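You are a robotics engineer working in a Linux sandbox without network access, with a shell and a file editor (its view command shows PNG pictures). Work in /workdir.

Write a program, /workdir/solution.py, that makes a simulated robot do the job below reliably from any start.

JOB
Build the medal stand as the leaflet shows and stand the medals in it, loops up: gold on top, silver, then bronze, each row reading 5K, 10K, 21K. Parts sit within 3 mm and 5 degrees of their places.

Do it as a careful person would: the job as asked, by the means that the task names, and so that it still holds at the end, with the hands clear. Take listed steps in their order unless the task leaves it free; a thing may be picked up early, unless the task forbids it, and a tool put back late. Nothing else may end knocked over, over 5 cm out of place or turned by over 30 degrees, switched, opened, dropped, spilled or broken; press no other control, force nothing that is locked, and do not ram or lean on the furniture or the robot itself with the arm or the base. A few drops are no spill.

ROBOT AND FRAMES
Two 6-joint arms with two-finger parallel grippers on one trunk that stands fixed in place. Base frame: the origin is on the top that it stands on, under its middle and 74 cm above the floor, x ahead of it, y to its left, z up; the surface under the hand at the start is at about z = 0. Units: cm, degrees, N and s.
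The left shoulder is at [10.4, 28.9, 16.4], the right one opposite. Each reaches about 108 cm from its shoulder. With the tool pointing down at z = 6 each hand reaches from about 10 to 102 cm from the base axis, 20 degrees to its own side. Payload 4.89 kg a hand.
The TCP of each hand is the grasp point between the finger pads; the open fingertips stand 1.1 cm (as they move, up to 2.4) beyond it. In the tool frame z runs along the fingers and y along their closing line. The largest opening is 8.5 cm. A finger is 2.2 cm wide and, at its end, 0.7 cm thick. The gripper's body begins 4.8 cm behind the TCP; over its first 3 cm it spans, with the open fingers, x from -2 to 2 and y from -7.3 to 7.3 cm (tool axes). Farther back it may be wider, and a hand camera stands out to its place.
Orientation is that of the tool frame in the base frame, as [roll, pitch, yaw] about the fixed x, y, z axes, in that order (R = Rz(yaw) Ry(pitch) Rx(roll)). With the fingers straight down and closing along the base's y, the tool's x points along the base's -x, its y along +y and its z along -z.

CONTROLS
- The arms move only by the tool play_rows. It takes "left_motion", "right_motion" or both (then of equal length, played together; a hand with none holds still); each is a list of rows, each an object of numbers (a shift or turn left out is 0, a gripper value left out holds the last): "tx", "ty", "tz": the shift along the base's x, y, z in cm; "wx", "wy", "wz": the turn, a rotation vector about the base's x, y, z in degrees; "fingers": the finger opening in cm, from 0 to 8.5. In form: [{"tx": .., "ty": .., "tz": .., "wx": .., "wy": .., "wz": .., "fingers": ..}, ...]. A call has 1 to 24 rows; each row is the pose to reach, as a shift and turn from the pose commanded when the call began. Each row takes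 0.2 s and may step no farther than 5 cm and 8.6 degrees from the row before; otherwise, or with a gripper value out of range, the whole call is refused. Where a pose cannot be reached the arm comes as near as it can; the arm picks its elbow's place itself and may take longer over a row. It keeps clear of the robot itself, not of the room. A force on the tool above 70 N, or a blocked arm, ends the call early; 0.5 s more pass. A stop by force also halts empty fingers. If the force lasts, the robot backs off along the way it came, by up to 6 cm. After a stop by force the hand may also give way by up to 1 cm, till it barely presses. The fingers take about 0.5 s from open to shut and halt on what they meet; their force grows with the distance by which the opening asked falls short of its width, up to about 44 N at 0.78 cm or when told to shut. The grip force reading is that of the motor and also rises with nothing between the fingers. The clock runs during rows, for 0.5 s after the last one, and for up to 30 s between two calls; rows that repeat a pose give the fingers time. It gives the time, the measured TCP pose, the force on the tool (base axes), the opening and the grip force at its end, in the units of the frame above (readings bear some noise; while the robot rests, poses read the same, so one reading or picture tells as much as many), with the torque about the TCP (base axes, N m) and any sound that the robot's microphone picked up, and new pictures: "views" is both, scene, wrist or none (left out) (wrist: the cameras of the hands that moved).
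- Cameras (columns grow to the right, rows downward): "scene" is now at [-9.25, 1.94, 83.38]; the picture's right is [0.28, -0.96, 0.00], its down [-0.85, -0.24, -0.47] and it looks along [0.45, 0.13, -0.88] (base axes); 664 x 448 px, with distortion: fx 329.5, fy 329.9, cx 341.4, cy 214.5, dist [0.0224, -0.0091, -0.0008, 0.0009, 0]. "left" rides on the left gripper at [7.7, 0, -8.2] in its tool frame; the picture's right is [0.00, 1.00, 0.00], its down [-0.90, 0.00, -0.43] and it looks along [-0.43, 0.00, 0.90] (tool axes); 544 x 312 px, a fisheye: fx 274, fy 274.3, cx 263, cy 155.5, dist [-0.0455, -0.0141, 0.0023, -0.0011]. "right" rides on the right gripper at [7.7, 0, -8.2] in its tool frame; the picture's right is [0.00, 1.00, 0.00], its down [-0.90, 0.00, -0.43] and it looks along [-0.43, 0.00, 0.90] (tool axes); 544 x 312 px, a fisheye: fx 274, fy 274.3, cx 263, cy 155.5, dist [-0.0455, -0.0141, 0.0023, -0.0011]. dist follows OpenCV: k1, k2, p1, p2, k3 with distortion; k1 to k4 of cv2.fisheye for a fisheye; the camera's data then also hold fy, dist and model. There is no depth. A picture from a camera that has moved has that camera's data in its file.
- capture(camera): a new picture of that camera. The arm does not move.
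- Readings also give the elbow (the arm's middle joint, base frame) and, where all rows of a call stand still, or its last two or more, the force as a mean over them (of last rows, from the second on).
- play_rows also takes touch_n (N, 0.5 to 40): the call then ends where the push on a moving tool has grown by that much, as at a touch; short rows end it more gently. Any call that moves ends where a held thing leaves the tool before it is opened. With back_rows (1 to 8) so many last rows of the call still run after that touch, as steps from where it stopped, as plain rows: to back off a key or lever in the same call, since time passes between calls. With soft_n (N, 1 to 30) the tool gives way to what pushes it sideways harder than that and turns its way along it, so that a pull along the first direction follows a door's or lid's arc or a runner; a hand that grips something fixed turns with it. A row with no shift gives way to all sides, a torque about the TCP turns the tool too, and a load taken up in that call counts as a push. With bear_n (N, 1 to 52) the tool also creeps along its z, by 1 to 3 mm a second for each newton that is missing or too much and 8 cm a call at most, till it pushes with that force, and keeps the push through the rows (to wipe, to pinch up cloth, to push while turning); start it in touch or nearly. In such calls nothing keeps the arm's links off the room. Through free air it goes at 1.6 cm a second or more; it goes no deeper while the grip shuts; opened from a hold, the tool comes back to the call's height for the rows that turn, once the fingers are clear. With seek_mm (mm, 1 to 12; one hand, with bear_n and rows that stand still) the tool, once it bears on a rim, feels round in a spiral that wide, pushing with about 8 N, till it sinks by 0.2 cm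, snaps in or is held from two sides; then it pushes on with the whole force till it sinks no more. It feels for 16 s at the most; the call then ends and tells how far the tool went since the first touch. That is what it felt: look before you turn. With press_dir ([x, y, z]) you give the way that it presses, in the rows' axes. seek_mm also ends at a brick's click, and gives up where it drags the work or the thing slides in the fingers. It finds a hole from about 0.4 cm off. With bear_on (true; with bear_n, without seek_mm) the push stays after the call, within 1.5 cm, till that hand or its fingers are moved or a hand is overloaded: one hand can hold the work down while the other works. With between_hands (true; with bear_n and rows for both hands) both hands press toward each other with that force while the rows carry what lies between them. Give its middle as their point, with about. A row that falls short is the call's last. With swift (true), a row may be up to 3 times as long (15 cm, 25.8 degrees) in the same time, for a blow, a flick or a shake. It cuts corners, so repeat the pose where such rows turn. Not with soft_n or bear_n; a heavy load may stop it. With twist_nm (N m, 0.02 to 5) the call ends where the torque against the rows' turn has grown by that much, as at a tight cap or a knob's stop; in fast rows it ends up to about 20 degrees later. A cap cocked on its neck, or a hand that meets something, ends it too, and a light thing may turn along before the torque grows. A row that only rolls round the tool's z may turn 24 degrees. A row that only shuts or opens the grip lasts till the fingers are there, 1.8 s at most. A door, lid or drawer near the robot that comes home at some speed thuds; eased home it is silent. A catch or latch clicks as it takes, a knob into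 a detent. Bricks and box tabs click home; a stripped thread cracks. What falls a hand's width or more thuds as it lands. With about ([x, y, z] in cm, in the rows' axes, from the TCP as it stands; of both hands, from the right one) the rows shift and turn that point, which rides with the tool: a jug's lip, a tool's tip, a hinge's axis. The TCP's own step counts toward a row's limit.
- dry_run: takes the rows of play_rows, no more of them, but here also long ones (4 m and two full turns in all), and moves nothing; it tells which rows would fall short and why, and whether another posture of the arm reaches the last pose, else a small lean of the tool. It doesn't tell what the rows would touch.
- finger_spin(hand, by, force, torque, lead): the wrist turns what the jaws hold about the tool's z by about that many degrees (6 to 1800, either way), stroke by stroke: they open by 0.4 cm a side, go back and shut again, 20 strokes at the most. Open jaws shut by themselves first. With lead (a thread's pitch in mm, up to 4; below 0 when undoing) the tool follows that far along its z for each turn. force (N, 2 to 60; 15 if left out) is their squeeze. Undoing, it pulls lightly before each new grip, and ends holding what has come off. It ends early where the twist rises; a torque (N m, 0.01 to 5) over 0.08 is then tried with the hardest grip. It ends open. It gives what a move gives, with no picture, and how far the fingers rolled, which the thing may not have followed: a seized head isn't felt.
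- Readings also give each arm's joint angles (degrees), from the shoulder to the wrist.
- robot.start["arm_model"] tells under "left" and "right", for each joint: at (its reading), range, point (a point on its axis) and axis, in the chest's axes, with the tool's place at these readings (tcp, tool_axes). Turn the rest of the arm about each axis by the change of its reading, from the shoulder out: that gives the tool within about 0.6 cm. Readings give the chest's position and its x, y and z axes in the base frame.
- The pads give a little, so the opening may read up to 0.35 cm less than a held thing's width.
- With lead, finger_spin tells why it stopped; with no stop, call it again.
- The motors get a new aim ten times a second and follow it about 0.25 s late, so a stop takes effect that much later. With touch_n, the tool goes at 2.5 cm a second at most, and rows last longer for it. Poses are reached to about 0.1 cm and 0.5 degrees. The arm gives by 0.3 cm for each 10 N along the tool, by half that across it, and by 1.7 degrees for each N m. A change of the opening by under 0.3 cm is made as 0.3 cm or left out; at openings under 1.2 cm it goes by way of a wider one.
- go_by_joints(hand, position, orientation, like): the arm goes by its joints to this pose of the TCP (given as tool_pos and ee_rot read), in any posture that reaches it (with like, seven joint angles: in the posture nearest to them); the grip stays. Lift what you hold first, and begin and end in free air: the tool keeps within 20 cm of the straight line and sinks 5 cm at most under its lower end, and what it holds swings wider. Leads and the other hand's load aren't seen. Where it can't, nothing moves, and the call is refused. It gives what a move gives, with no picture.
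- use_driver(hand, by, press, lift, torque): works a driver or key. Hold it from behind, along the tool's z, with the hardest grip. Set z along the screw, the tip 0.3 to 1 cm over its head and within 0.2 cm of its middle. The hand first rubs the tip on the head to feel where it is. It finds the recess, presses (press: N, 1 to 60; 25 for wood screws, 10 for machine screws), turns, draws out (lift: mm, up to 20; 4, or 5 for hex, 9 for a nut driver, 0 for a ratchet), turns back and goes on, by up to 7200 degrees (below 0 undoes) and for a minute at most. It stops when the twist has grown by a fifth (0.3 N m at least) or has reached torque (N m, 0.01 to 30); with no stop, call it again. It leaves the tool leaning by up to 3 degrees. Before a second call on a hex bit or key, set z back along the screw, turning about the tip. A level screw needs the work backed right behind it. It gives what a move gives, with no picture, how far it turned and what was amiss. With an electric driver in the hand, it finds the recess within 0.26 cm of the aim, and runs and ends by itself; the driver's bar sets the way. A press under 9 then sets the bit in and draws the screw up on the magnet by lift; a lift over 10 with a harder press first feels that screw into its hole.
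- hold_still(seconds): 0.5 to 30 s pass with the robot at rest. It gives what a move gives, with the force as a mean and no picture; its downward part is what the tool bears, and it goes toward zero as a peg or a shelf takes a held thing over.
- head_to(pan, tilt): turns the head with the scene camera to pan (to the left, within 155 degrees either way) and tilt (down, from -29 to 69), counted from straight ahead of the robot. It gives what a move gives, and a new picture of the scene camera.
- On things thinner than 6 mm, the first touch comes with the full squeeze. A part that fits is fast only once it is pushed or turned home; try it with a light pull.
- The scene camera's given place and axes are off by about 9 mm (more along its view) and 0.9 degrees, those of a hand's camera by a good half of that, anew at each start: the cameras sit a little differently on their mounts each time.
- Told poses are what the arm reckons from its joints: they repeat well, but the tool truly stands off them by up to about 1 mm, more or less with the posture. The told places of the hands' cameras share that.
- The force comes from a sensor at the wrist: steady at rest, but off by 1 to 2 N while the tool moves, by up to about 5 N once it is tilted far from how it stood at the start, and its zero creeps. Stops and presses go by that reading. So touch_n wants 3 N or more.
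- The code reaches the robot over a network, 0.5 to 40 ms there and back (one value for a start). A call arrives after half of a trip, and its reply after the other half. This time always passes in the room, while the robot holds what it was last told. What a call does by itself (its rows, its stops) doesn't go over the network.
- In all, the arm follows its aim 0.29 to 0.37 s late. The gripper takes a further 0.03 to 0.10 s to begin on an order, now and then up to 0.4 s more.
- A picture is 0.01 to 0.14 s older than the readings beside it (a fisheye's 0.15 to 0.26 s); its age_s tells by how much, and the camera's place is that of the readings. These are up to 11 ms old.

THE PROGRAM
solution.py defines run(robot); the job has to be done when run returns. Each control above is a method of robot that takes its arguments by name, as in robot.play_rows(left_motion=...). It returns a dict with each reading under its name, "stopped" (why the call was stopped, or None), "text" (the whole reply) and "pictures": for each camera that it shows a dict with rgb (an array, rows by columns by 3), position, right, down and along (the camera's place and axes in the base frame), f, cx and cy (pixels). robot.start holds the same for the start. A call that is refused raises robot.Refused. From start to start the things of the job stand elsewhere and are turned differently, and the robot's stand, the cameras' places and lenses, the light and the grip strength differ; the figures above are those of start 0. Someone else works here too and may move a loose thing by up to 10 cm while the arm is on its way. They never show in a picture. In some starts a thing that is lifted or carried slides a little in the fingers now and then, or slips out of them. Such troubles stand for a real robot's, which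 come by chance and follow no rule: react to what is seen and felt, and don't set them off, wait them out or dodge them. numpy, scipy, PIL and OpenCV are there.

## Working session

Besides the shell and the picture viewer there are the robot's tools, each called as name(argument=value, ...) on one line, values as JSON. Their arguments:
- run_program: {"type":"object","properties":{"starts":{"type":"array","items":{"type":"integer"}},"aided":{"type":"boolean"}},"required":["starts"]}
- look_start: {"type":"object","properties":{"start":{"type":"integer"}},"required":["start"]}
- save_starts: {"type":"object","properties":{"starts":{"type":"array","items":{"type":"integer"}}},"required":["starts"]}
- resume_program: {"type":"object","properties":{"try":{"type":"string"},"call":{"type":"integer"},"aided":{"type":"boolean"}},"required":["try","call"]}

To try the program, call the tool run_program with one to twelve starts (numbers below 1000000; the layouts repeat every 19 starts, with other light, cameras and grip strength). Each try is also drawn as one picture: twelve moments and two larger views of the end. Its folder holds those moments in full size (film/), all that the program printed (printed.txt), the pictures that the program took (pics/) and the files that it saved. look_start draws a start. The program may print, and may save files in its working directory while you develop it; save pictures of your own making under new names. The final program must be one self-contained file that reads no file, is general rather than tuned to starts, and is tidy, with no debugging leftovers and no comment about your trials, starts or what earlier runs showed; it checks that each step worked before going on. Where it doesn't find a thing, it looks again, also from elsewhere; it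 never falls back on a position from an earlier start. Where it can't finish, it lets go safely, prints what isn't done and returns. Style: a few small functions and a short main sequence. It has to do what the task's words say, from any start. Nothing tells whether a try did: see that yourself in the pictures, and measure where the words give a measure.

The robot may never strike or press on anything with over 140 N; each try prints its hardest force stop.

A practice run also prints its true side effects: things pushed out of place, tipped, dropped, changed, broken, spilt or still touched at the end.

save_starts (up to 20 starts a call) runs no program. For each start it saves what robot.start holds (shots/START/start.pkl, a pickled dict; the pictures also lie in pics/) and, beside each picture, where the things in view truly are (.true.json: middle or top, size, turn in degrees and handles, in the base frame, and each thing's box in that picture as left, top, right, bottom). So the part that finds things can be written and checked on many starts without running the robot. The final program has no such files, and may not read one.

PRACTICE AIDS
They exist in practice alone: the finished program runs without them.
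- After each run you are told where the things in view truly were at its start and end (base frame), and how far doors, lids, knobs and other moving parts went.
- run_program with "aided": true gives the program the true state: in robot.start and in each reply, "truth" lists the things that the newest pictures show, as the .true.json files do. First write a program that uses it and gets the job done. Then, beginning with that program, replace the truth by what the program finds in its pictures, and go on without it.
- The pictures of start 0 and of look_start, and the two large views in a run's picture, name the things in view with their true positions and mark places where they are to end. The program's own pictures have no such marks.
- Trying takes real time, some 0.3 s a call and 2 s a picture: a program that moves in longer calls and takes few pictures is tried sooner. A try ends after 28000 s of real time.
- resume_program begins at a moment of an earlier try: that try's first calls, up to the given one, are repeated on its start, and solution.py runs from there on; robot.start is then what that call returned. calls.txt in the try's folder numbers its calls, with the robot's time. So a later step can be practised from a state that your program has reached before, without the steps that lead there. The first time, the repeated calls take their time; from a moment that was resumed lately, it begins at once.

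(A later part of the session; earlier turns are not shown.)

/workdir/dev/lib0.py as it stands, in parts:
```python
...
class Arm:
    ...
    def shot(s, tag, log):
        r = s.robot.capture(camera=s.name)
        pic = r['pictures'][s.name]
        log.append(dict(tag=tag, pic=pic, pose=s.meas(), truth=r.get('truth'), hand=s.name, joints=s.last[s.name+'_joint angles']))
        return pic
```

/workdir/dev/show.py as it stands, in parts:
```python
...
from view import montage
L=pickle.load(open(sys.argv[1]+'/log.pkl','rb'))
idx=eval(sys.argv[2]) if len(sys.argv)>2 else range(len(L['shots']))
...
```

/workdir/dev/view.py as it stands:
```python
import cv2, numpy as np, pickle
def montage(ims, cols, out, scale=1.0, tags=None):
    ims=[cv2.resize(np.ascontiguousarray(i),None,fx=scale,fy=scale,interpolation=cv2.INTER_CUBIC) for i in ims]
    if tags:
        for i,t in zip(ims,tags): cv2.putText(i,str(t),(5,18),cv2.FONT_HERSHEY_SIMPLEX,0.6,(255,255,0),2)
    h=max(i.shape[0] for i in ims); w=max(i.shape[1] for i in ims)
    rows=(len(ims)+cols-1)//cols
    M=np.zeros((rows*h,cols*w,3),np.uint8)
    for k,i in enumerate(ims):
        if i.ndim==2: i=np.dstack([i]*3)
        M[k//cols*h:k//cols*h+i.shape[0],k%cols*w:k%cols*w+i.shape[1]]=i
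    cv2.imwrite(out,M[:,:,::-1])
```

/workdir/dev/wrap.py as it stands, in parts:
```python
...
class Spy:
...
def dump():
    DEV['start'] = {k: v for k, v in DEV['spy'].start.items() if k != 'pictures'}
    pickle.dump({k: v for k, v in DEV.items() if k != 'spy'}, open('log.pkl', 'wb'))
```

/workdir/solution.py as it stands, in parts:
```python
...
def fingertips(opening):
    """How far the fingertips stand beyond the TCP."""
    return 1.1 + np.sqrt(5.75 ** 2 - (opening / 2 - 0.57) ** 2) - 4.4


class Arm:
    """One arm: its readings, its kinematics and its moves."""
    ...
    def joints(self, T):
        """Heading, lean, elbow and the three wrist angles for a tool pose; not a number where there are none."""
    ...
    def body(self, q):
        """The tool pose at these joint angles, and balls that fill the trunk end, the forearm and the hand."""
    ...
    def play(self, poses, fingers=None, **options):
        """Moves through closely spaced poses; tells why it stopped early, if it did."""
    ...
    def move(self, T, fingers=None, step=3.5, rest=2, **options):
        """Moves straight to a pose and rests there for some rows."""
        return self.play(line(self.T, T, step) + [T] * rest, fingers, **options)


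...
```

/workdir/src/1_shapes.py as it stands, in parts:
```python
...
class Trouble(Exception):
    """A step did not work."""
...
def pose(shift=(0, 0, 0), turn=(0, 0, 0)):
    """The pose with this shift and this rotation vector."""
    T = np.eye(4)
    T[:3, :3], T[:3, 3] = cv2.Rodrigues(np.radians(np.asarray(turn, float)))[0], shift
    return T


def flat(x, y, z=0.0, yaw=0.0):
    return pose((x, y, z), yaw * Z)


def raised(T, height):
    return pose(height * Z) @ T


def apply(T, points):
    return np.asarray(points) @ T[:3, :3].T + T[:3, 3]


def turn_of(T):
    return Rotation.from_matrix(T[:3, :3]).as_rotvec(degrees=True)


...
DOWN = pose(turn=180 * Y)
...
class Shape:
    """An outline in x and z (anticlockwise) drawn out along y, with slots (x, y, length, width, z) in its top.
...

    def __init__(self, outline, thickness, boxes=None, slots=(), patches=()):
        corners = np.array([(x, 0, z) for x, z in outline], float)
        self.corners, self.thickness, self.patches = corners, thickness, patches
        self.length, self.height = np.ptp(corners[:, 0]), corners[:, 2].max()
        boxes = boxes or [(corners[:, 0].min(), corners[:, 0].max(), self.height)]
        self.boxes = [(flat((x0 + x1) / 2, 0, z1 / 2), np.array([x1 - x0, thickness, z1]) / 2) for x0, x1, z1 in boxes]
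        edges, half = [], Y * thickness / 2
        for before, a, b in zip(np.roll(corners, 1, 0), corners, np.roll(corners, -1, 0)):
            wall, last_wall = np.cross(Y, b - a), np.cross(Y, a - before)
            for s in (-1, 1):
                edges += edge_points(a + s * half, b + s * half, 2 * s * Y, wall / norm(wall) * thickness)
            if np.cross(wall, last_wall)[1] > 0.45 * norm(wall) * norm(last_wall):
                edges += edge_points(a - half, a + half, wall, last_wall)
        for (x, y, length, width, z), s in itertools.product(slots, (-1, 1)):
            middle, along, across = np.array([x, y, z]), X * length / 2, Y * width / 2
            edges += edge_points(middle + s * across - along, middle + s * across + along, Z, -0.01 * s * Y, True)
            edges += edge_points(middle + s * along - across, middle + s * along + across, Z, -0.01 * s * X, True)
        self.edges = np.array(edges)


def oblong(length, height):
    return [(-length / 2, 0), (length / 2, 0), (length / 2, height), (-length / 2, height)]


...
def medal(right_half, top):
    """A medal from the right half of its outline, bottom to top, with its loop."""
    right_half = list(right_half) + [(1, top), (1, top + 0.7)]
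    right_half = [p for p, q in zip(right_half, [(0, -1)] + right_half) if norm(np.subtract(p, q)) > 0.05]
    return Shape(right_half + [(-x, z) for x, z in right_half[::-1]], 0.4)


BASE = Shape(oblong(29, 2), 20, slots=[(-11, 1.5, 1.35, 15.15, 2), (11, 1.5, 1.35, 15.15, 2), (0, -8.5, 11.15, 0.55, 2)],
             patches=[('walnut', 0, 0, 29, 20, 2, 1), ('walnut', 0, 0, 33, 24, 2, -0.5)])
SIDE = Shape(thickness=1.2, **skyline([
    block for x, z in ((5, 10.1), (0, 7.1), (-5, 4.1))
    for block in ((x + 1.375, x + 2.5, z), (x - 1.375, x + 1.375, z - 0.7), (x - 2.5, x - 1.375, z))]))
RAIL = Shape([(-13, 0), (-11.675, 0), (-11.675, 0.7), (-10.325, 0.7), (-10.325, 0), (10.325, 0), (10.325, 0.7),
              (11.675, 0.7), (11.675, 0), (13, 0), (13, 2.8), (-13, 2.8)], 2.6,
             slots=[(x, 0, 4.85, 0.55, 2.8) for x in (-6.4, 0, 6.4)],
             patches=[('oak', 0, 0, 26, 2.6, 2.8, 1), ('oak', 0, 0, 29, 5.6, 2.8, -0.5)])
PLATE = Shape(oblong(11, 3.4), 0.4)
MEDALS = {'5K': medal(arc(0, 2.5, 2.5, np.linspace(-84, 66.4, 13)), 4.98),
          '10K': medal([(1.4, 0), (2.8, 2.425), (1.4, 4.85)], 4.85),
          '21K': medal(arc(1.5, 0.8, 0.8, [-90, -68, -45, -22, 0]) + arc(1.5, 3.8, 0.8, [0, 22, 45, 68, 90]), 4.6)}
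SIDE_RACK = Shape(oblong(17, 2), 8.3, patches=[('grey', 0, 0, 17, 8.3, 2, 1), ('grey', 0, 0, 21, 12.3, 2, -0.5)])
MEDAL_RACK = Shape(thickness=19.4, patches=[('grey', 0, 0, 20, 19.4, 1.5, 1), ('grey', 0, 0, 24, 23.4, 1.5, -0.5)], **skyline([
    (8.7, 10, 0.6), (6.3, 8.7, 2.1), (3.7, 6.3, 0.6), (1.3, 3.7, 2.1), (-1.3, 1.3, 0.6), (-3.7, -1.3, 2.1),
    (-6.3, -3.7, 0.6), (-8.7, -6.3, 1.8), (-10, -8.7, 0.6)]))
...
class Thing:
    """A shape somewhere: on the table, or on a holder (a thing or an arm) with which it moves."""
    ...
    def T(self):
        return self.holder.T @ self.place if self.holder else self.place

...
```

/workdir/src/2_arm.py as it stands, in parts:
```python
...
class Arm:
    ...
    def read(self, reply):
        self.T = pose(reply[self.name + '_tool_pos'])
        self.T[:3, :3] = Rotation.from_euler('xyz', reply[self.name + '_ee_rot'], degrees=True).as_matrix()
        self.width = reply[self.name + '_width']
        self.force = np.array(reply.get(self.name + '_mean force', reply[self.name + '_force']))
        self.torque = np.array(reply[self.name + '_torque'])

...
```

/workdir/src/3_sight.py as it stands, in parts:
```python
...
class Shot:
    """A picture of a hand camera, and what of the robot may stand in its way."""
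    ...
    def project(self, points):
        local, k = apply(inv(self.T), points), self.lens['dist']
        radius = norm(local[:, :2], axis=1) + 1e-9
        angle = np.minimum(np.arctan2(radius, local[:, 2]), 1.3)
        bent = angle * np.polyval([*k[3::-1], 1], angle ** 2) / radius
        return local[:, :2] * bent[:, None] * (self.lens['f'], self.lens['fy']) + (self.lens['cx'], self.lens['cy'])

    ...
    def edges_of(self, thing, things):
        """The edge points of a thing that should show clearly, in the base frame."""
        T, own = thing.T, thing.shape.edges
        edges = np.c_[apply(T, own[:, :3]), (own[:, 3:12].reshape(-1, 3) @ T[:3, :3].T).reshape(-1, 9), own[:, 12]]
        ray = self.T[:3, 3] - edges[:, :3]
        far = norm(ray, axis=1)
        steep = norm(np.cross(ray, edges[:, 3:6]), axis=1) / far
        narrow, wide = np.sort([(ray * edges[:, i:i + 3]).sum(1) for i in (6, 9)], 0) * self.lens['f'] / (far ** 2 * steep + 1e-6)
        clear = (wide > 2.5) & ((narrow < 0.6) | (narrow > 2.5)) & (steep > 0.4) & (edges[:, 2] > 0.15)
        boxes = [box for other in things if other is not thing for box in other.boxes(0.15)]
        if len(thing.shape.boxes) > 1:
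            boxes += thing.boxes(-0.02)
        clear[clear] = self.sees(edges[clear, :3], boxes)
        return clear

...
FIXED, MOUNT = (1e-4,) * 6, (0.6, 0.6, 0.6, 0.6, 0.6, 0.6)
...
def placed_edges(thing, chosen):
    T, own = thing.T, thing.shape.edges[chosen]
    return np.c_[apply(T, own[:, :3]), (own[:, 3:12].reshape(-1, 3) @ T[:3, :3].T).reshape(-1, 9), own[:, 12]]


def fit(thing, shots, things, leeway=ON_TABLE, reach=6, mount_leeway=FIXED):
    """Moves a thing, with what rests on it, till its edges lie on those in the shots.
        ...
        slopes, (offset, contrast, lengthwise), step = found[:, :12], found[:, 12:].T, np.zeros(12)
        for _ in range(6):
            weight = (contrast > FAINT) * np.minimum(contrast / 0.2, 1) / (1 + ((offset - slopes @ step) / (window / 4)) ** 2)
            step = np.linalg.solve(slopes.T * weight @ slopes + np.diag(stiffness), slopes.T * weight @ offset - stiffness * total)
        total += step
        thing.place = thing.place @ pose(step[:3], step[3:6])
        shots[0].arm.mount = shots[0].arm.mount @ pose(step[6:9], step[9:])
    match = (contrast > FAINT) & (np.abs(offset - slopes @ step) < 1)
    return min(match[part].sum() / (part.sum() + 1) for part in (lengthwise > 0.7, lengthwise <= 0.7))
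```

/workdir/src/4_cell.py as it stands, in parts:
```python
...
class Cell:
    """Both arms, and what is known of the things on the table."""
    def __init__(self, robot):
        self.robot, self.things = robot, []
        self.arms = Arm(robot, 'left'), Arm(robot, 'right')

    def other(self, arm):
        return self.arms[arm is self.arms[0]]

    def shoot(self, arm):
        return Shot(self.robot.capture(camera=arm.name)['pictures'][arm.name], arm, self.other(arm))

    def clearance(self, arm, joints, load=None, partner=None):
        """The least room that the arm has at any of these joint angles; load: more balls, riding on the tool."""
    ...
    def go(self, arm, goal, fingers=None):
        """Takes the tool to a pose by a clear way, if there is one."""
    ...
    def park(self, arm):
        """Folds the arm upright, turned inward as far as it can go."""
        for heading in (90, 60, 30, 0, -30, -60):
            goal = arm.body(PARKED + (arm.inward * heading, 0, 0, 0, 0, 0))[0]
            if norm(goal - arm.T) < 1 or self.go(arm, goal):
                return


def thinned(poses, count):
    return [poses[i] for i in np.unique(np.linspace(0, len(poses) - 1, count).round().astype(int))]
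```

View /workdir/pics/m.png

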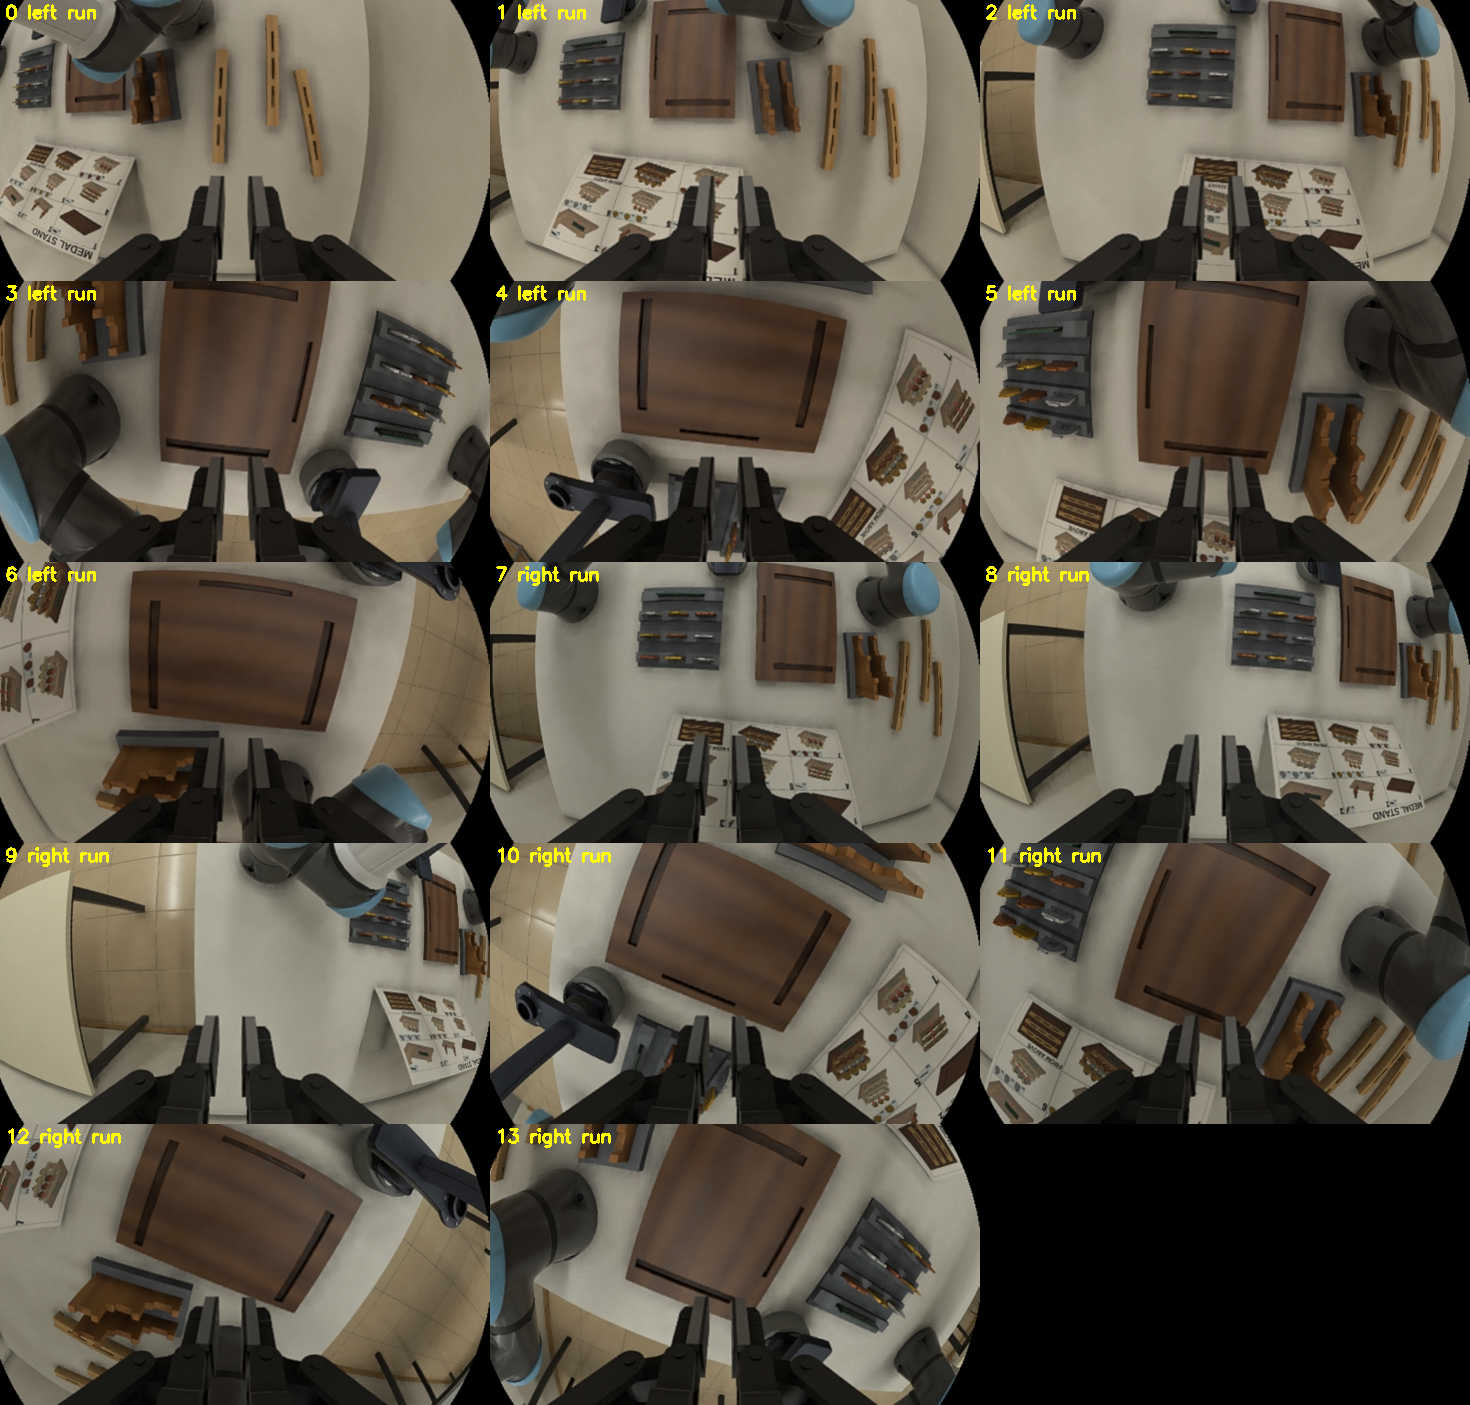

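```bash
cd /workdir && cat > dev/off.py <<'E'
import glob,pickle,sys,time,os
sys.path.insert(0,'/workdir/dev')
for f in sorted(glob.glob('/workdir/src/[1-7]*.py')): exec(compile(open(f).read(),f,'exec'))
from view import montage
np.set_printoptions(precision=3,suppress=True,linewidth=170)
class Fake:
    Refused=Exception
    def __init__(s,start): s.start=start
    def dry_run(s,**k): return dict(text='every row is in reach')
def load(run):
    L=pickle.load(open(run+'/log.pkl','rb'))
    cell=Cell(Fake(L['start'])); shots=[]
    for s in L['shots']:
        for a in cell.arms: a.T,a.width=s['arms'][a.name]
        arm=[a for a in cell.arms if a.name==s['arm']][0]
        sh=Shot(s['pic'],arm,cell.other(arm)); sh.log=s; shots.append(sh)
    return L,cell,shots
def truth_T(t):
    n=t['name']; x,y,_=t['centre']; z=t['foot_top_z'][0]
    return flat(x,y,z,t['yaw']+(90 if 'side' in n and 'sided' not in n else 0))
def shape_of(n):
    for k,v in (('base',BASE),('stepped',SIDE),('rail',RAIL),('title',PLATE),('round',MEDALS['5K']),('six',MEDALS['10K']),('square',MEDALS['21K'])):
        if k in n: return v
def overlay(shot,things,scale=2,only=None):
    im=cv2.resize((255*(shot.lens['rgb']/255.)**0.7).astype(np.uint8),None,fx=scale,fy=scale,interpolation=cv2.INTER_CUBIC)
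    for t in only or things:
        e=placed_edges(t,shot.edges_of(t,things))
        if len(e):
            for p in shot.project(e[:,:3]): cv2.circle(im,tuple(np.round((p+0.5)*scale-0.5).astype(int)),1,(0,255,0),-1)
    return im
def err(T,U):
    D=inv(U)@T; return np.r_[D[:3,3],turn_of(D)]
E
cat > dev/t1.py <<'E'
exec(open('/workdir/dev/off.py').read())
for run in sys.argv[1:]:
    L,cell,shots=load(run)
    tr=L['start']['truth']
    things=[Thing(t['name'],shape_of(t['name']),truth_T(t)) for t in tr]
    base=things[0]; T0=base.T.copy()
    for arm,idx in zip(cell.arms,(range(3,7),range(10,14))):
        base.place=T0@flat(0.5,-0.4,0,1.5)
        t0=time.process_time()
        m=fit(base,[shots[i] for i in idx],things,reach=16,mount_leeway=MOUNT)
        print(run,arm.name,round(m,2),err(base.T,T0),err(arm.mount,np.eye(4)),round(time.process_time()-t0,2))
        m=fit(base,[shots[i] for i in idx],things,reach=4,mount_leeway=MOUNT)
        print(run,arm.name,round(m,2),err(base.T,T0),err(arm.mount,np.eye(4)))
    for t in things[1:6]:
        T0=t.T.copy()
        for idx in (range(0,3),range(3,7),range(7,14)):
            t.place=T0@flat(0.3,-0.3,0,1.5)
            m=fit(t,[shots[i] for i in idx],things,reach=6); print(t.name,round(m,2),err(t.T,T0))
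montage([overlay(shots[i],things,1.4) for i in (1,3,5,7)],2,'pics/m.png')
E
python dev/t1.py runs/006_start3 runs/006_start1
```

```text
runs/006_start3 left 0.97 [-0.059 -0.021 -0.001 -0.014  0.057 -0.32 ] [ 0.006  0.321 -0.173  0.117 -0.002 -0.015] 0.12
runs/006_start3 left 0.97 [-0.056 -0.022 -0.001 -0.021  0.099 -0.323] [ 0.003  0.328 -0.171  0.13   0.001 -0.01 ]
runs/006_start3 right 0.94 [-0.076  0.01   0.003 -0.003  0.044 -0.772] [ 0.439 -0.669  0.526  0.005  0.008 -0.037] 0.12
runs/006_start3 right 0.94 [-0.074  0.011  0.003 -0.003  0.077 -0.803] [ 0.45  -0.677  0.526 -0.007 -0.016 -0.012]
stepped side 0.78 [ 0.085 -0.     0.016  0.    -0.005  0.112]
stepped side 0.87 [-0.024  0.065 -0.038  0.001  0.003  0.341]
stepped side 0.88 [ 0.247  0.01  -0.008  0.    -0.003 -0.21 ]
stepped side 0.8 [ 0.093  0.011 -0.009  0.001  0.001 -0.086]
stepped side 0.59 [-0.048  0.09  -0.035  0.028 -0.007  0.225]
stepped side 0.66 [ 0.178  0.042  0.002  0.034 -0.001 -0.219]
slotted rail 0.82 [-0.006 -0.042  0.056 -0.    -0.001  0.604]
slotted rail 0.0 [ 0.232 -0.274  0.    -0.    -0.     1.556]
slotted rail 0.86 [-0.275  0.247 -0.005 -0.     0.009 -0.008]
slotted rail 0.83 [-0.014  0.006  0.039  0.001  0.009 -0.124]
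slotted rail 0.83 [-0.086  0.103  0.001  0.    -0.003 -0.015]
slotted rail 0.89 [ 0.284 -0.216  0.04   0.002 -0.013 -0.613]
slotted rail 0.91 [-0.022  0.034  0.036  0.002 -0.017  0.197]
slotted rail 0.88 [-0.116  0.1    0.01   0.002 -0.018  0.524]
slotted rail 0.94 [ 0.226 -0.11   0.032  0.013 -0.027 -0.111]
runs/006_start1 left 0.94 [-0.124 -0.024  0.001 -0.014 -0.004 -0.878] [ 0.08  -0.172  0.075  0.023 -0.026 -0.068] 0.12
runs/006_start1 left 0.94 [-0.124 -0.023  0.001 -0.027 -0.005 -0.855] [ 0.08  -0.174  0.075  0.02  -0.022 -0.091]
runs/006_start1 right 0.95 [-0.127 -0.035 -0.001 -0.02  -0.004 -1.15 ] [ 0.407 -0.141 -0.239 -0.151 -0.251 -0.209] 0.12
runs/006_start1 right 0.95 [-0.127 -0.034 -0.001 -0.034 -0.007 -1.13 ] [ 0.42  -0.147 -0.24  -0.16  -0.268 -0.233]
stepped side 0.72 [ 0.146 -0.089 -0.002 -0.01  -0.003  0.169]
stepped side 0.72 [ 0.124  0.004 -0.018  0.006  0.008  0.06 ]
stepped side 0.74 [ 0.261 -0.067 -0.022  0.013  0.007 -0.152]
stepped side 0.76 [-0.066 -0.109  0.007  0.008 -0.005  0.057]
stepped side 0.58 [ 0.031 -0.035 -0.009  0.026 -0.009  0.022]
stepped side 0.65 [ 0.114 -0.141  0.011  0.012 -0.002 -0.292]
slotted rail 0.93 [-0.114  0.176 -0.037 -0.002  0.002  0.012]
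slotted rail 0.0 [ 0.326 -2.026  0.     0.002 -0.001 -9.475]
slotted rail 0.89 [-0.414  0.621  0.004  0.001 -0.007 -0.551]
slotted rail 0.94 [-0.085  0.17  -0.045 -0.001  0.004 -0.394]
slotted rail 0.85 [-0.138  0.114 -0.003 -0.002  0.013 -0.441]
slotted rail 0.84 [-0.37   0.248  0.022 -0.005  0.002 -0.728]
slotted rail 0.91 [ 0.187 -0.082 -0.032  0.004 -0.001  0.08 ]
slotted rail 0.85 [ 0.262  0.014 -0.006  0.002  0.002 -0.146]
slotted rail 0.78 [ 0.566 -0.199  0.008 -0.001 -0.002 -0.156]
```

View /workdir/pics/m.png

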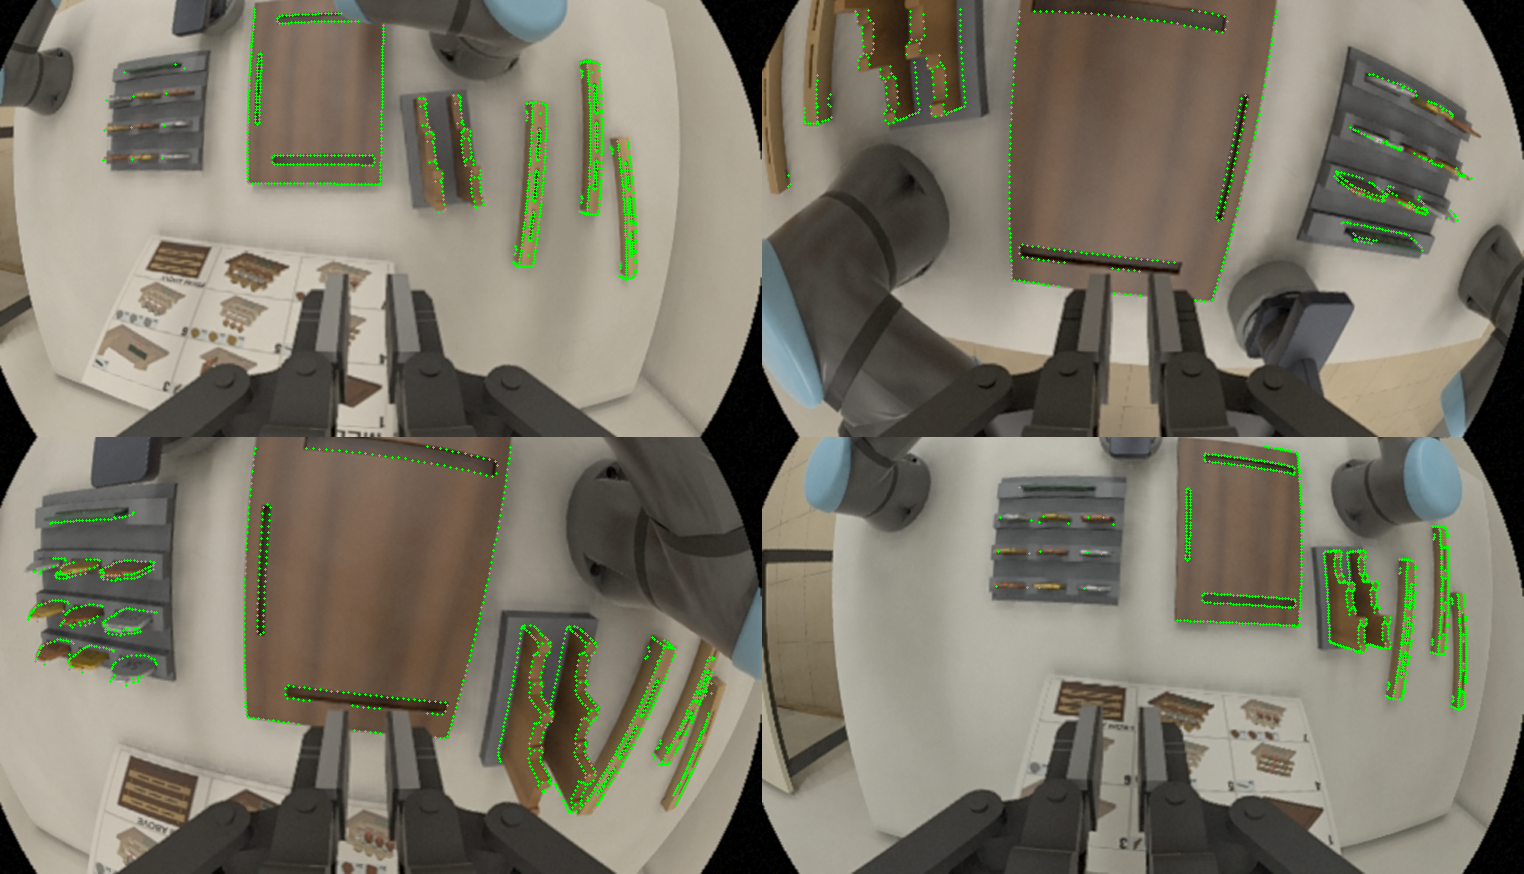

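```bash
cd /workdir && sed -i 's/zip(cell.arms,(range(3,7),range(10,14)))/zip(cell.arms,(range(0,7),range(7,14)))/' dev/t1.py && python dev/t1.py runs/006_start3 runs/006_start1
```

```text
runs/006_start3 left 0.98 [-0.058 -0.014 -0.003 -0.054  0.065 -0.432] [-0.001  0.379 -0.169  0.218 -0.006  0.1  ] 0.22
runs/006_start3 left 0.98 [-0.055 -0.014 -0.005 -0.092  0.105 -0.428] [-0.001  0.38  -0.167  0.222 -0.007  0.098]
runs/006_start3 right 0.96 [-0.077  0.009  0.001 -0.013  0.037 -0.495] [ 0.43  -0.66   0.527  0.027  0.077 -0.292] 0.22
runs/006_start3 right 0.96 [-0.075  0.009 -0.003 -0.021  0.064 -0.495] [ 0.431 -0.663  0.53   0.024  0.076 -0.294]
stepped side 0.79 [ 0.023  0.002  0.014 -0.003 -0.002 -0.056]
stepped side 0.88 [ 0.02   0.065 -0.03   0.    -0.     0.18 ]
stepped side 0.89 [ 0.094  0.035 -0.024  0.005  0.004  0.08 ]
stepped side 0.88 [-0.001  0.015 -0.012  0.001  0.003 -0.191]
stepped side 0.6 [-0.012  0.091 -0.028  0.029 -0.008  0.088]
stepped side 0.65 [ 0.045  0.045 -0.005  0.031 -0.004  0.031]
slotted rail 0.8 [ 0.008 -0.015  0.036 -0.     0.002  0.386]
slotted rail 0.0 [ 0.151 -0.242  0.    -0.    -0.     1.624]
slotted rail 0.84 [-0.083  0.012  0.003 -0.     0.007  0.277]
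slotted rail 0.87 [-0.021 -0.036  0.027  0.001  0.007 -0.274]
slotted rail 0.83 [-0.004  0.083  0.001  0.001 -0.002 -0.203]
slotted rail 0.87 [ 0.084 -0.058  0.008  0.001 -0.009 -0.322]
slotted rail 0.91 [-0.055  0.009  0.019  0.002 -0.015  0.082]
slotted rail 0.88 [-0.054  0.075  0.01   0.002 -0.018  0.46 ]
slotted rail 0.92 [ 0.051  0.017  0.01   0.012 -0.021  0.136]
runs/006_start1 left 0.96 [-0.124 -0.024 -0.002 -0.027 -0.009 -0.524] [-0.047 -0.172  0.081  0.026  0.248 -0.339] 0.21
runs/006_start1 left 0.96 [-0.123 -0.024 -0.004 -0.047 -0.014 -0.521] [-0.048 -0.175  0.084  0.023  0.249 -0.34 ]
runs/006_start1 right 0.96 [-0.13  -0.035  0.01  -0.025 -0.016 -0.447] [ 0.31  -0.222 -0.261 -0.29   0.048 -0.828] 0.2
runs/006_start1 right 0.96 [-0.13  -0.035  0.02  -0.04  -0.031 -0.441] [ 0.31  -0.22  -0.271 -0.293  0.051 -0.834]
stepped side 0.85 [-0.044  0.019  0.029  0.    -0.002  0.282]
stepped side 0.7 [ 0.013  0.064 -0.013  0.008  0.011  0.461]
stepped side 0.74 [-0.016  0.073  0.013  0.009  0.006  0.471]
stepped side 0.75 [-0.102 -0.011  0.027  0.007 -0.001  0.3  ]
stepped side 0.54 [-0.054  0.017 -0.01   0.025 -0.006  0.252]
stepped side 0.67 [-0.098 -0.005  0.041  0.002 -0.004  0.375]
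slotted rail 0.89 [ 0.019 -0.015  0.023  0.     0.001  0.345]
slotted rail 0.5 [  1.739  -2.494  -0.      0.002  -0.002 -10.34 ]
slotted rail 0.89 [ 0.065 -0.082  0.006  0.001 -0.009  0.441]
slotted rail 0.95 [ 0.061  0.049  0.023 -0.002  0.002 -0.089]
slotted rail 0.85 [ 0.052 -0.006  0.004 -0.005  0.01  -0.033]
slotted rail 0.87 [ 0.099 -0.032  0.022 -0.006  0.007  0.04 ]
slotted rail 0.95 [ 0.012  0.008  0.016  0.002 -0.002  0.444]
slotted rail 0.84 [0.016 0.167 0.003 0.002 0.    0.154]
slotted rail 0.78 [-0.074  0.078  0.013  0.    -0.001  0.725]
```

```bash
cd /workdir && python - <<'E'
import re
p='src/1_shapes.py'; s=open(p).read()
s=s.replace('''    def __init__(self, outline, thickness, boxes=None, slots=(), patches=()):
        corners = np.array([(x, 0, z) for x, z in outline], float)
        self.corners, self.thickness, self.patches = corners, thickness, patches''','''    def __init__(self, outline, thickness, boxes=None, slots=(), patches=(), holds=(), play=1.2):
        corners = np.array([(x, 0, z) for x, z in outline], float)
        self.corners, self.thickness, self.patches, self.holds, self.opening = corners, thickness, patches, holds, thickness + play''')
s=s.replace("for x, z in right_half[::-1]], 0.4)","for x, z in right_half[::-1]], 0.4, holds=[(0, top - 1.9)])")
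s=s.replace("SIDE = Shape(thickness=1.2, **","SIDE = Shape(thickness=1.2, holds=[(2.5, 5.2), (4, 6.5)], **")
s=s.replace("""             slots=[(x, 0, 4.85, 0.55, 2.8) for x in (-6.4, 0, 6.4)],""","""             slots=[(x, 0, 4.85, 0.55, 2.8) for x in (-6.4, 0, 6.4)], holds=[(0, 1), (-3.2, 1), (3.2, 1)], play=0.8,""")
s=s.replace("PLATE = Shape(oblong(11, 3.4), 0.4)","PLATE = Shape(oblong(11, 3.4), 0.4, holds=[(0, 1.7)])")
open(p,'w').write(s)
p='src/3_sight.py'; s=open(p).read()
s=s.replace('''        """The edge points of a thing that should show clearly, in the base frame."""
        T, own = thing.T, thing.shape.edges
        edges = np.c_[apply(T, own[:, :3]), (own[:, 3:12].reshape(-1, 3) @ T[:3, :3].T).reshape(-1, 9), own[:, 12]]
''','''        """Which edge points of a thing should show clearly."""
        edges = placed_edges(thing, slice(None))
''')
s=s.replace("(part.sum() + 1)","(part.sum() + 2)")
open(p,'w').write(s)
E
cat > src/6_handle.py <<'E'


# ---------------------------------------------------------------- handling parts

class Seat:
    """Where a part belongs: its place on a holder, how deep it goes in there, and whether either way round will do."""

    def __init__(self, holder, place, depth, reversible):
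        self.holder, self.place, self.depth, self.reversible = holder, place, depth, reversible

    @property
    def T(self):
        return self.holder.T @ self.place


def grips(shape):
    """Tool poses in a part's frame, each with a cost."""
    for tilt, (x, z), flip in itertools.product((0, 12, -12, 24, -24, 36, -36), shape.holds, (0, 180)):
        tips = flat(x, 0, z + 1.1 * abs(np.sin(np.radians(tilt))), flip) @ pose(turn=tilt * Y) @ DOWN
        yield tips @ flat(0, 0, -fingertips(shape.thickness)), abs(tilt) / 30 + abs(x - shape.holds[0][0]) / 6


HOVER = 7


def room_at(cell, arm, T, rise):
    """The arm's room at a tool pose and above it, with the other arm out of the way."""
    return cell.clearance(arm, [arm.joints(raised(T, h)) for h in (0, rise / 2, rise)], partner=np.zeros((0, 4)))


def ways(cell, part, seat):
    """Arms, grips and turns of the seat by which a part can be taken to it, the roomiest first."""
    found = []
    for arm, (grip, cost) in itertools.product(cell.arms, grips(part.shape)):
        room = room_at(cell, arm, part.T @ grip, HOVER)
        for turn in (0, 180)[:1 + seat.reversible] if room > 0 else ():
            least = min(room, room_at(cell, arm, seat.T @ flat(0, 0, 0, turn) @ grip, HOVER))
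            if least > 0:
                found.append((min(least, 2.5) - cost - (turn > 0) * 0.2 + (arm is cell.active) * 0.1, arm, grip, turn))
    return [way[1:] for way in sorted(found, key=lambda way: -way[0])]


def root_of(thing):
    return root_of(thing.holder) if thing.holder else thing


SEATED = (0.1, 0.1, 0.05, 0.3, 0.3, 0.5)


def look_at(cell, arm, thing):
    shot = cell.shoot(arm)
    root = root_of(thing)
    match = [fit(root, [shot], cell.things)]
    if thing is not root:
        match.append(fit(thing, [shot], cell.things, SEATED, 3))
    print(' look', thing.name, np.round(match, 2))
    return shot


def settle(arm, T, fingers=None):
    """Moves to a pose, and corrects by the readings what is left."""
    for _ in range(3):
        arm.move(T, fingers, step=2, rest=2)
        if norm(arm.T[:3, 3] - T[:3, 3]) < 0.02 and norm(turn_of(inv(T) @ arm.T)) < 0.1:
            return


def take(cell, arm, part, grip):
    look_at(cell, arm, part)
    settle(arm, raised(part.T @ grip, 3))
    stopped = arm.move(part.T @ grip, step=0.5, touch_n=6)
    arm.play([arm.T] * 2, 0)
    print(' take', stopped, arm.width, arm.force)
    actual = inv(grip) @ inv(part.T) @ arm.T
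    part.place, part.holder = inv(grip @ flat(actual[0, 3], 0, actual[2, 3])), arm
    arm.move(raised(arm.T, 3), step=0.6, rest=0)


def put(cell, arm, part, seat, turn):
    look_at(cell, arm, seat.holder)
    goal = seat.T @ flat(0, 0, 0, turn) @ inv(part.place)
    for dx, dy in [(0, 0), (0, 1), (0, -1), (1, 0), (-1, 0), (1, 1), (-1, -1), (1, -1), (-1, 1)]:
        aim = pose(seat.T[:3, :3] @ (0.09 * dx, 0.09 * dy, 0)) @ goal
        settle(arm, raised(aim, seat.depth + 0.4))
        stopped = arm.move(raised(aim, -0.4), step=0.1, rest=0, touch_n=4)
        print(' put', dx, dy, bool(stopped), np.round((inv(seat.T) @ part.T)[:3, 3], 2), arm.force, arm.torque, arm.width)
        if (arm.T - goal)[2, 3] < 0.4:
            break
    part.put(seat.T @ flat(0, 0, 0, turn), seat.holder)
    arm.play([arm.T] * 2, part.shape.opening)
    arm.move(raised(arm.T, HOVER), step=1.5)
    look_at(cell, arm, part)


def install(cell, part, seat):
    options = ways(cell, part, seat)
    print(part.name, len(options))
    for arm, grip, turn in options:
        cell.use(arm)
        if cell.go(arm, raised(part.T @ grip, HOVER), part.shape.opening):
            break
    else:
        raise Trouble('no way')
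    print(' ', arm.name, np.round(turn_of(grip @ DOWN)), turn)
    take(cell, arm, part, grip)
    if not cell.go(arm, raised(seat.T @ flat(0, 0, 0, turn) @ inv(part.place), seat.depth + 2)):
        raise Trouble('no way there')
    put(cell, arm, part, seat, turn)
E
python - <<'E'
p='/workdir/src/4_cell.py'; s=open(p).read()
s=s.replace("""        self.arms = Arm(robot, 'left'), Arm(robot, 'right')
""","""        self.arms, self.active = (Arm(robot, 'left'), Arm(robot, 'right')), None
""")
s=s.replace('''

def thinned''','''
    def use(self, arm):
        """Gets the other arm out of this one's way."""
        if arm is not self.active:
            self.park(self.other(arm))
            self.active = arm


def thinned''')
open(p,'w').write(s)
E
cat > dev/e5.py <<'E'

def view_from(spot, yaw, tilt):
    return flat(*spot, yaw) @ pose(turn=tilt * Y) @ DOWN

def truth_things(tr):
    def T(t): return flat(*t['centre'][:2], t['foot_top_z'][0], t['yaw'] + 90 * ('stepped' in t['name']))
    by = lambda k: [t for t in tr if k in t['name']]
    base = Thing('base', BASE, T(by('base')[0]))
    a, b = [T(t) for t in by('stepped')]
    mid = a.copy(); mid[:3, 3] = (a[:3, 3] + b[:3, 3]) / 2
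    srack = Thing('side rack', SIDE_RACK, mid @ flat(0, -0.85, -1))
    sides = [Thing('side', SIDE, flat(0, y, 1), srack) for y in (3.35, -1.65)]
    rails = [Thing('rail', RAIL, T(t)) for t in by('rail')]
    mrack = Thing('medal rack', MEDAL_RACK, T(by('title')[0]) @ inv(flat(-7.5, -0.35, 0.6, -90)))
    plate = Thing('title plate', PLATE, flat(-7.5, -0.35, 0.6, -90), mrack)
    rows = [('bronze 21K', 'gold 5K', 'silver 10K'), ('silver 21K', 'bronze 5K', 'gold 10K'), ('silver 5K', 'gold 21K', 'bronze 10K')]
    medals = {n: Thing(n, MEDALS[n.split()[1]], flat(x, y - 0.35, 0.6, -90), mrack) for x, row in zip((-2.5, 2.5, 7.5), rows) for y, n in zip((6.4, 0, -6.4), row)}
    return base, srack, sides, rails, mrack, plate, medals

def run(robot):
    cell = Cell(Spy(robot))
    try:
        base, srack, sides, rails, mrack, plate, medals = truth_things(robot.start['truth'])
        for arm in cell.arms:
            arm.move(raised(arm.T, max(0, 42 - arm.T[2, 3])), 1.2)
        wall = Thing('table', Shape(oblong(20, 27), 150), flat(60, 0))
        real = [base, srack, *sides, *rails, mrack, plate, *medals.values()]
        for arm, spots in zip(cell.arms[::-1], ([(32, -50, 48), (30, -25, 48), (30, 0, 48)], [(32, 55, 48), (30, 25, 48), (30, -5, 48)])):
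            cell.things = [wall]
            cell.use(arm)
            shots = []
            for spot in spots:
                cell.go(arm, view_from(spot, 0, 15))
                shots.append(cell.shoot(arm))
            cell.things = real
            q = arm.joints(flat(*base.T[:2, 3], 24) @ DOWN)
            for spin in (-135, -45, 45, 135):
                q[5] = spin
                cell.go(arm, arm.body(q)[0])
                shots.append(cell.shoot(arm))
            print(arm.name, fit(base, shots, cell.things, reach=16, mount_leeway=MOUNT))
        steps = [(side, Seat(base, flat(x, 1.5, 1, 90), 1, False)) for side, x in zip(sides, (-11, 11))]
        steps += [(plate, Seat(base, flat(0, -8.5, 0.8), 1.2, True))]
        steps += [(rail, Seat(base, flat(0, y, z), 1.4, True)) for rail, y, z in zip(rails, (-3.5, 1.5, 6.5), (3.7, 6.7, 9.7))]
        for part, seat in steps:
            install(cell, part, seat)
        for metal, rail in zip(('gold', 'silver', 'bronze'), rails[::-1]):
            for race, x in zip(MEDALS, (-6.4, 0, 6.4)):
                place = inv(rail.place) @ flat(x, rail.place[1, 3], rail.place[2, 3] + 1.3)
                install(cell, medals[metal + ' ' + race], Seat(rail, place, 1.5, True))
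        cell.park(cell.active)
    except Exception:
        traceback.print_exc()
    finally:
        dump()
E
cat src/[1-6]*.py dev/wrap.py dev/e5.py > solution.py; python -c "import ast;ast.parse(open('solution.py').read())"
```

```text
(no output)
```

run_program(starts=[3], aided=true)

```text
start 3: the program ran to its end; ended at 841 s after 498 calls; force stops 0; side effects: none; picture: runs/007_start3/film.png
truly, at the start (base frame, cm): medal stand base middle [30.6, -7.0, 1.0], turned -179.0 degrees; stepped side middle [28.1, 17.0, 6.1], turned -88.0 degrees; stepped side middle [28.3, 12.0, 6.1], turned -88.0 degrees; slotted rail middle [44.4, 44.3, 1.4], turned -153.0 degrees; slotted rail middle [50.1, 33.8, 1.4], turned 2.0 degrees; slotted rail middle [44.6, 26.5, 1.4], turned 4.0 degrees; title plate middle [21.8, -43.4, 2.3], turned -81.0 degrees; round bronze medal middle [31.7, -41.9, 3.5], turned -81.0 degrees; six sided bronze medal middle [37.6, -47.5, 3.4], turned -81.0 degrees; square bronze medal middle [25.8, -36.3, 3.3], turned -81.0 degrees; round silver medal middle [35.7, -34.8, 3.5], turned -81.0 degrees; six sided silver medal middle [27.7, -49.0, 3.4], turned -81.0 degrees; square silver medal middle [30.8, -35.6, 3.3], turned -81.0 degrees; round gold medal middle [26.8, -42.7, 3.5], turned -81.0 degrees; six sided gold medal middle [32.7, -48.3, 3.4], turned -81.0 degrees; square gold medal middle [36.7, -41.2, 3.3], turned -81.0 degrees
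truly, at the end (base frame, cm): medal stand base middle [30.6, -7.0, 1.0], turned -179.0 degrees; stepped side middle [41.7, -8.4, 6.1], turned -180.0 degrees; stepped side middle [19.7, -8.6, 6.1], turned -180.0 degrees; slotted rail middle [30.7, -3.5, 5.1], turned -180.0 degrees; slotted rail middle [30.6, -8.5, 8.1], turned -180.0 degrees; slotted rail middle [30.7, -13.5, 11.1], turned -179.0 degrees; title plate middle [30.6, 1.5, 2.7], turned -180.0 degrees; round bronze medal middle [37.1, -3.5, 7.9], turned -179.0 degrees; six sided bronze medal middle [30.9, -3.6, 7.8], turned -180.0 degrees; square bronze medal middle [24.3, -3.6, 8.2], turned 180.0 degrees; round silver medal middle [37.0, -8.4, 10.9], turned -180.0 degrees; six sided silver medal middle [30.8, -8.5, 10.8], turned -180.0 degrees; square silver medal middle [24.3, -8.5, 10.7], turned -179.0 degrees; round gold medal middle [37.1, -13.5, 13.9], turned -179.0 degrees; six sided gold medal middle [30.8, -13.5, 13.8], turned -180.0 degrees; square gold medal middle [24.5, -13.6, 13.7], turned -179.0 degrees
  right [ 0. -0.  0.] 0
 look silver 5K [0.6  0.73]
 take None 0.4 [-0.07 -0.04  0.71]
 look rail [0.84 0.69]
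 put 0 0 True [-0.01 -0.01 -0.03] [1.1 0.3 0.9] [-0.03  0.15  0.01] 0.4
 look silver 5K [0.85 0.67]
silver 10K 24
  right [ 0. 12.  0.] 0
 look silver 10K [0.42 0.8 ]
 take None 0.4 [ 1.19 -0.17  1.12]
 look rail [0.79 0.5 ]
 put 0 0 True [-0.01  0.   -0.  ] [1.1 0.  1.8] [ 0.04  0.2  -0.02] 0.4
 look silver 10K [0.84 0.72]
silver 21K 48
  right [  0.  -0. 180.] 0
 look silver 21K [0.81 0.43]
 take None 0.4 [ 1.34 -0.13  0.8 ]
 look rail [0.68 0.62]
 put 0 0 True [ 0.01 -0.06  0.01] [ 1.4 -0.1  0.7] [ 0.02  0.16 -0.02] 0.4
 look silver 21K [0.81 0.62]
bronze 5K 40
  right [ 0. -0.  0.] 0
 look bronze 5K [0.66 0.81]
 take None 0.4 [ 0.81 -0.15  1.01]
 look rail [0.77 0.85]
 put 0 0 True [ 0.02 -0.01 -0.05] [1.  0.4 1.2] [-0.05  0.1   0.01] 0.4
 look bronze 5K [0.8  0.45]
bronze 10K 40
  right [  0.  -0. 180.] 0
 look bronze 10K [0.52 0.41]
 take None 0.4 [0.88 0.28 0.71]
 look rail [0.55 0.6 ]
 put 0 0 True [ 0.02 -0.02  0.86] [-0.3  0.2  1.5] [-0.06  0.21 -0.02] 0.4
 put 0 1 True [0.02 0.08 0.84] [0.  0.3 0.4] [0.05 0.19 0.  ] 0.4
 put 0 -1 True [-0.07 -0.09  1.28] [ 0.8 -0.1  0.3] [-0.07  0.1  -0.01] 0.4
 put 1 0 True [ 0.17 -0.03  0.6 ] [0.3 0.3 0.8] [-0.01  0.16  0.  ] 0.4
 put -1 0 True [-0.01 -0.04  0.86] [-0.1  0.4  0.3] [-0.03  0.12 -0.01] 0.4
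 put 1 1 True [0.11 0.09 0.69] [ 1.   0.3 -0.1] [-0.02  0.13 -0.01] 0.4
 put -1 -1 True [-0.11 -0.07  1.21] [0.9 0.3 0.4] [-0.05  0.12 -0.02] 0.4
 put 1 -1 True [ 0.07 -0.1   1.2 ] [1.  0.8 0. ] [-0.11  0.14 -0.01] 0.4
 put -1 1 True [0.03 0.07 0.84] [-0.1  0.6  0.5] [-0.04  0.11  0.  ] 0.4
 look bronze 10K [0.6  0.58]
bronze 21K 28
  left [ 0. -0.  0.] 0
 look bronze 21K [0.08 0.62]
 take None 0.4 [ 0.53  0.2  -0.13]
 look rail [0.71 0.87]
 put 0 0 True [ 0.03 -0.02  1.4 ] [ 0.8 -0.1  0. ] [0.06 0.12 0.  ] 0.4
 put 0 1 True [-0.04  0.13  1.41] [0.8 0.2 0.2] [0.01 0.08 0.04] 0.4
 put 0 -1 True [-0.01 -0.13  1.41] [1.  0.5 0.4] [-0.07  0.12  0.01] 0.4
 put 1 0 True [ 0.02 -0.09  1.42] [ 0.9 -0.4  0.1] [0.07 0.14 0.01] 0.4
 put -1 0 True [-0.16 -0.04  1.42] [0.6 0.1 0. ] [0.01 0.08 0.03] 0.4
 put 1 1 True [0.05 0.11 1.39] [0.9 0.5 0.4] [-0.02  0.13  0.02] 0.4
 put -1 -1 True [-0.11 -0.09  1.4 ] [1.  0.6 0.5] [-0.05  0.14 -0.01] 0.4
 put 1 -1 True [ 0.1  -0.06  1.41] [ 0.9  0.2 -0.3] [0.   0.13 0.03] 0.4
 put -1 1 True [-0.08  0.03  1.4 ] [1.9 0.3 0.4] [-0.04  0.18  0.01] 0.4
 look bronze 21K [0.57 0.62]
```

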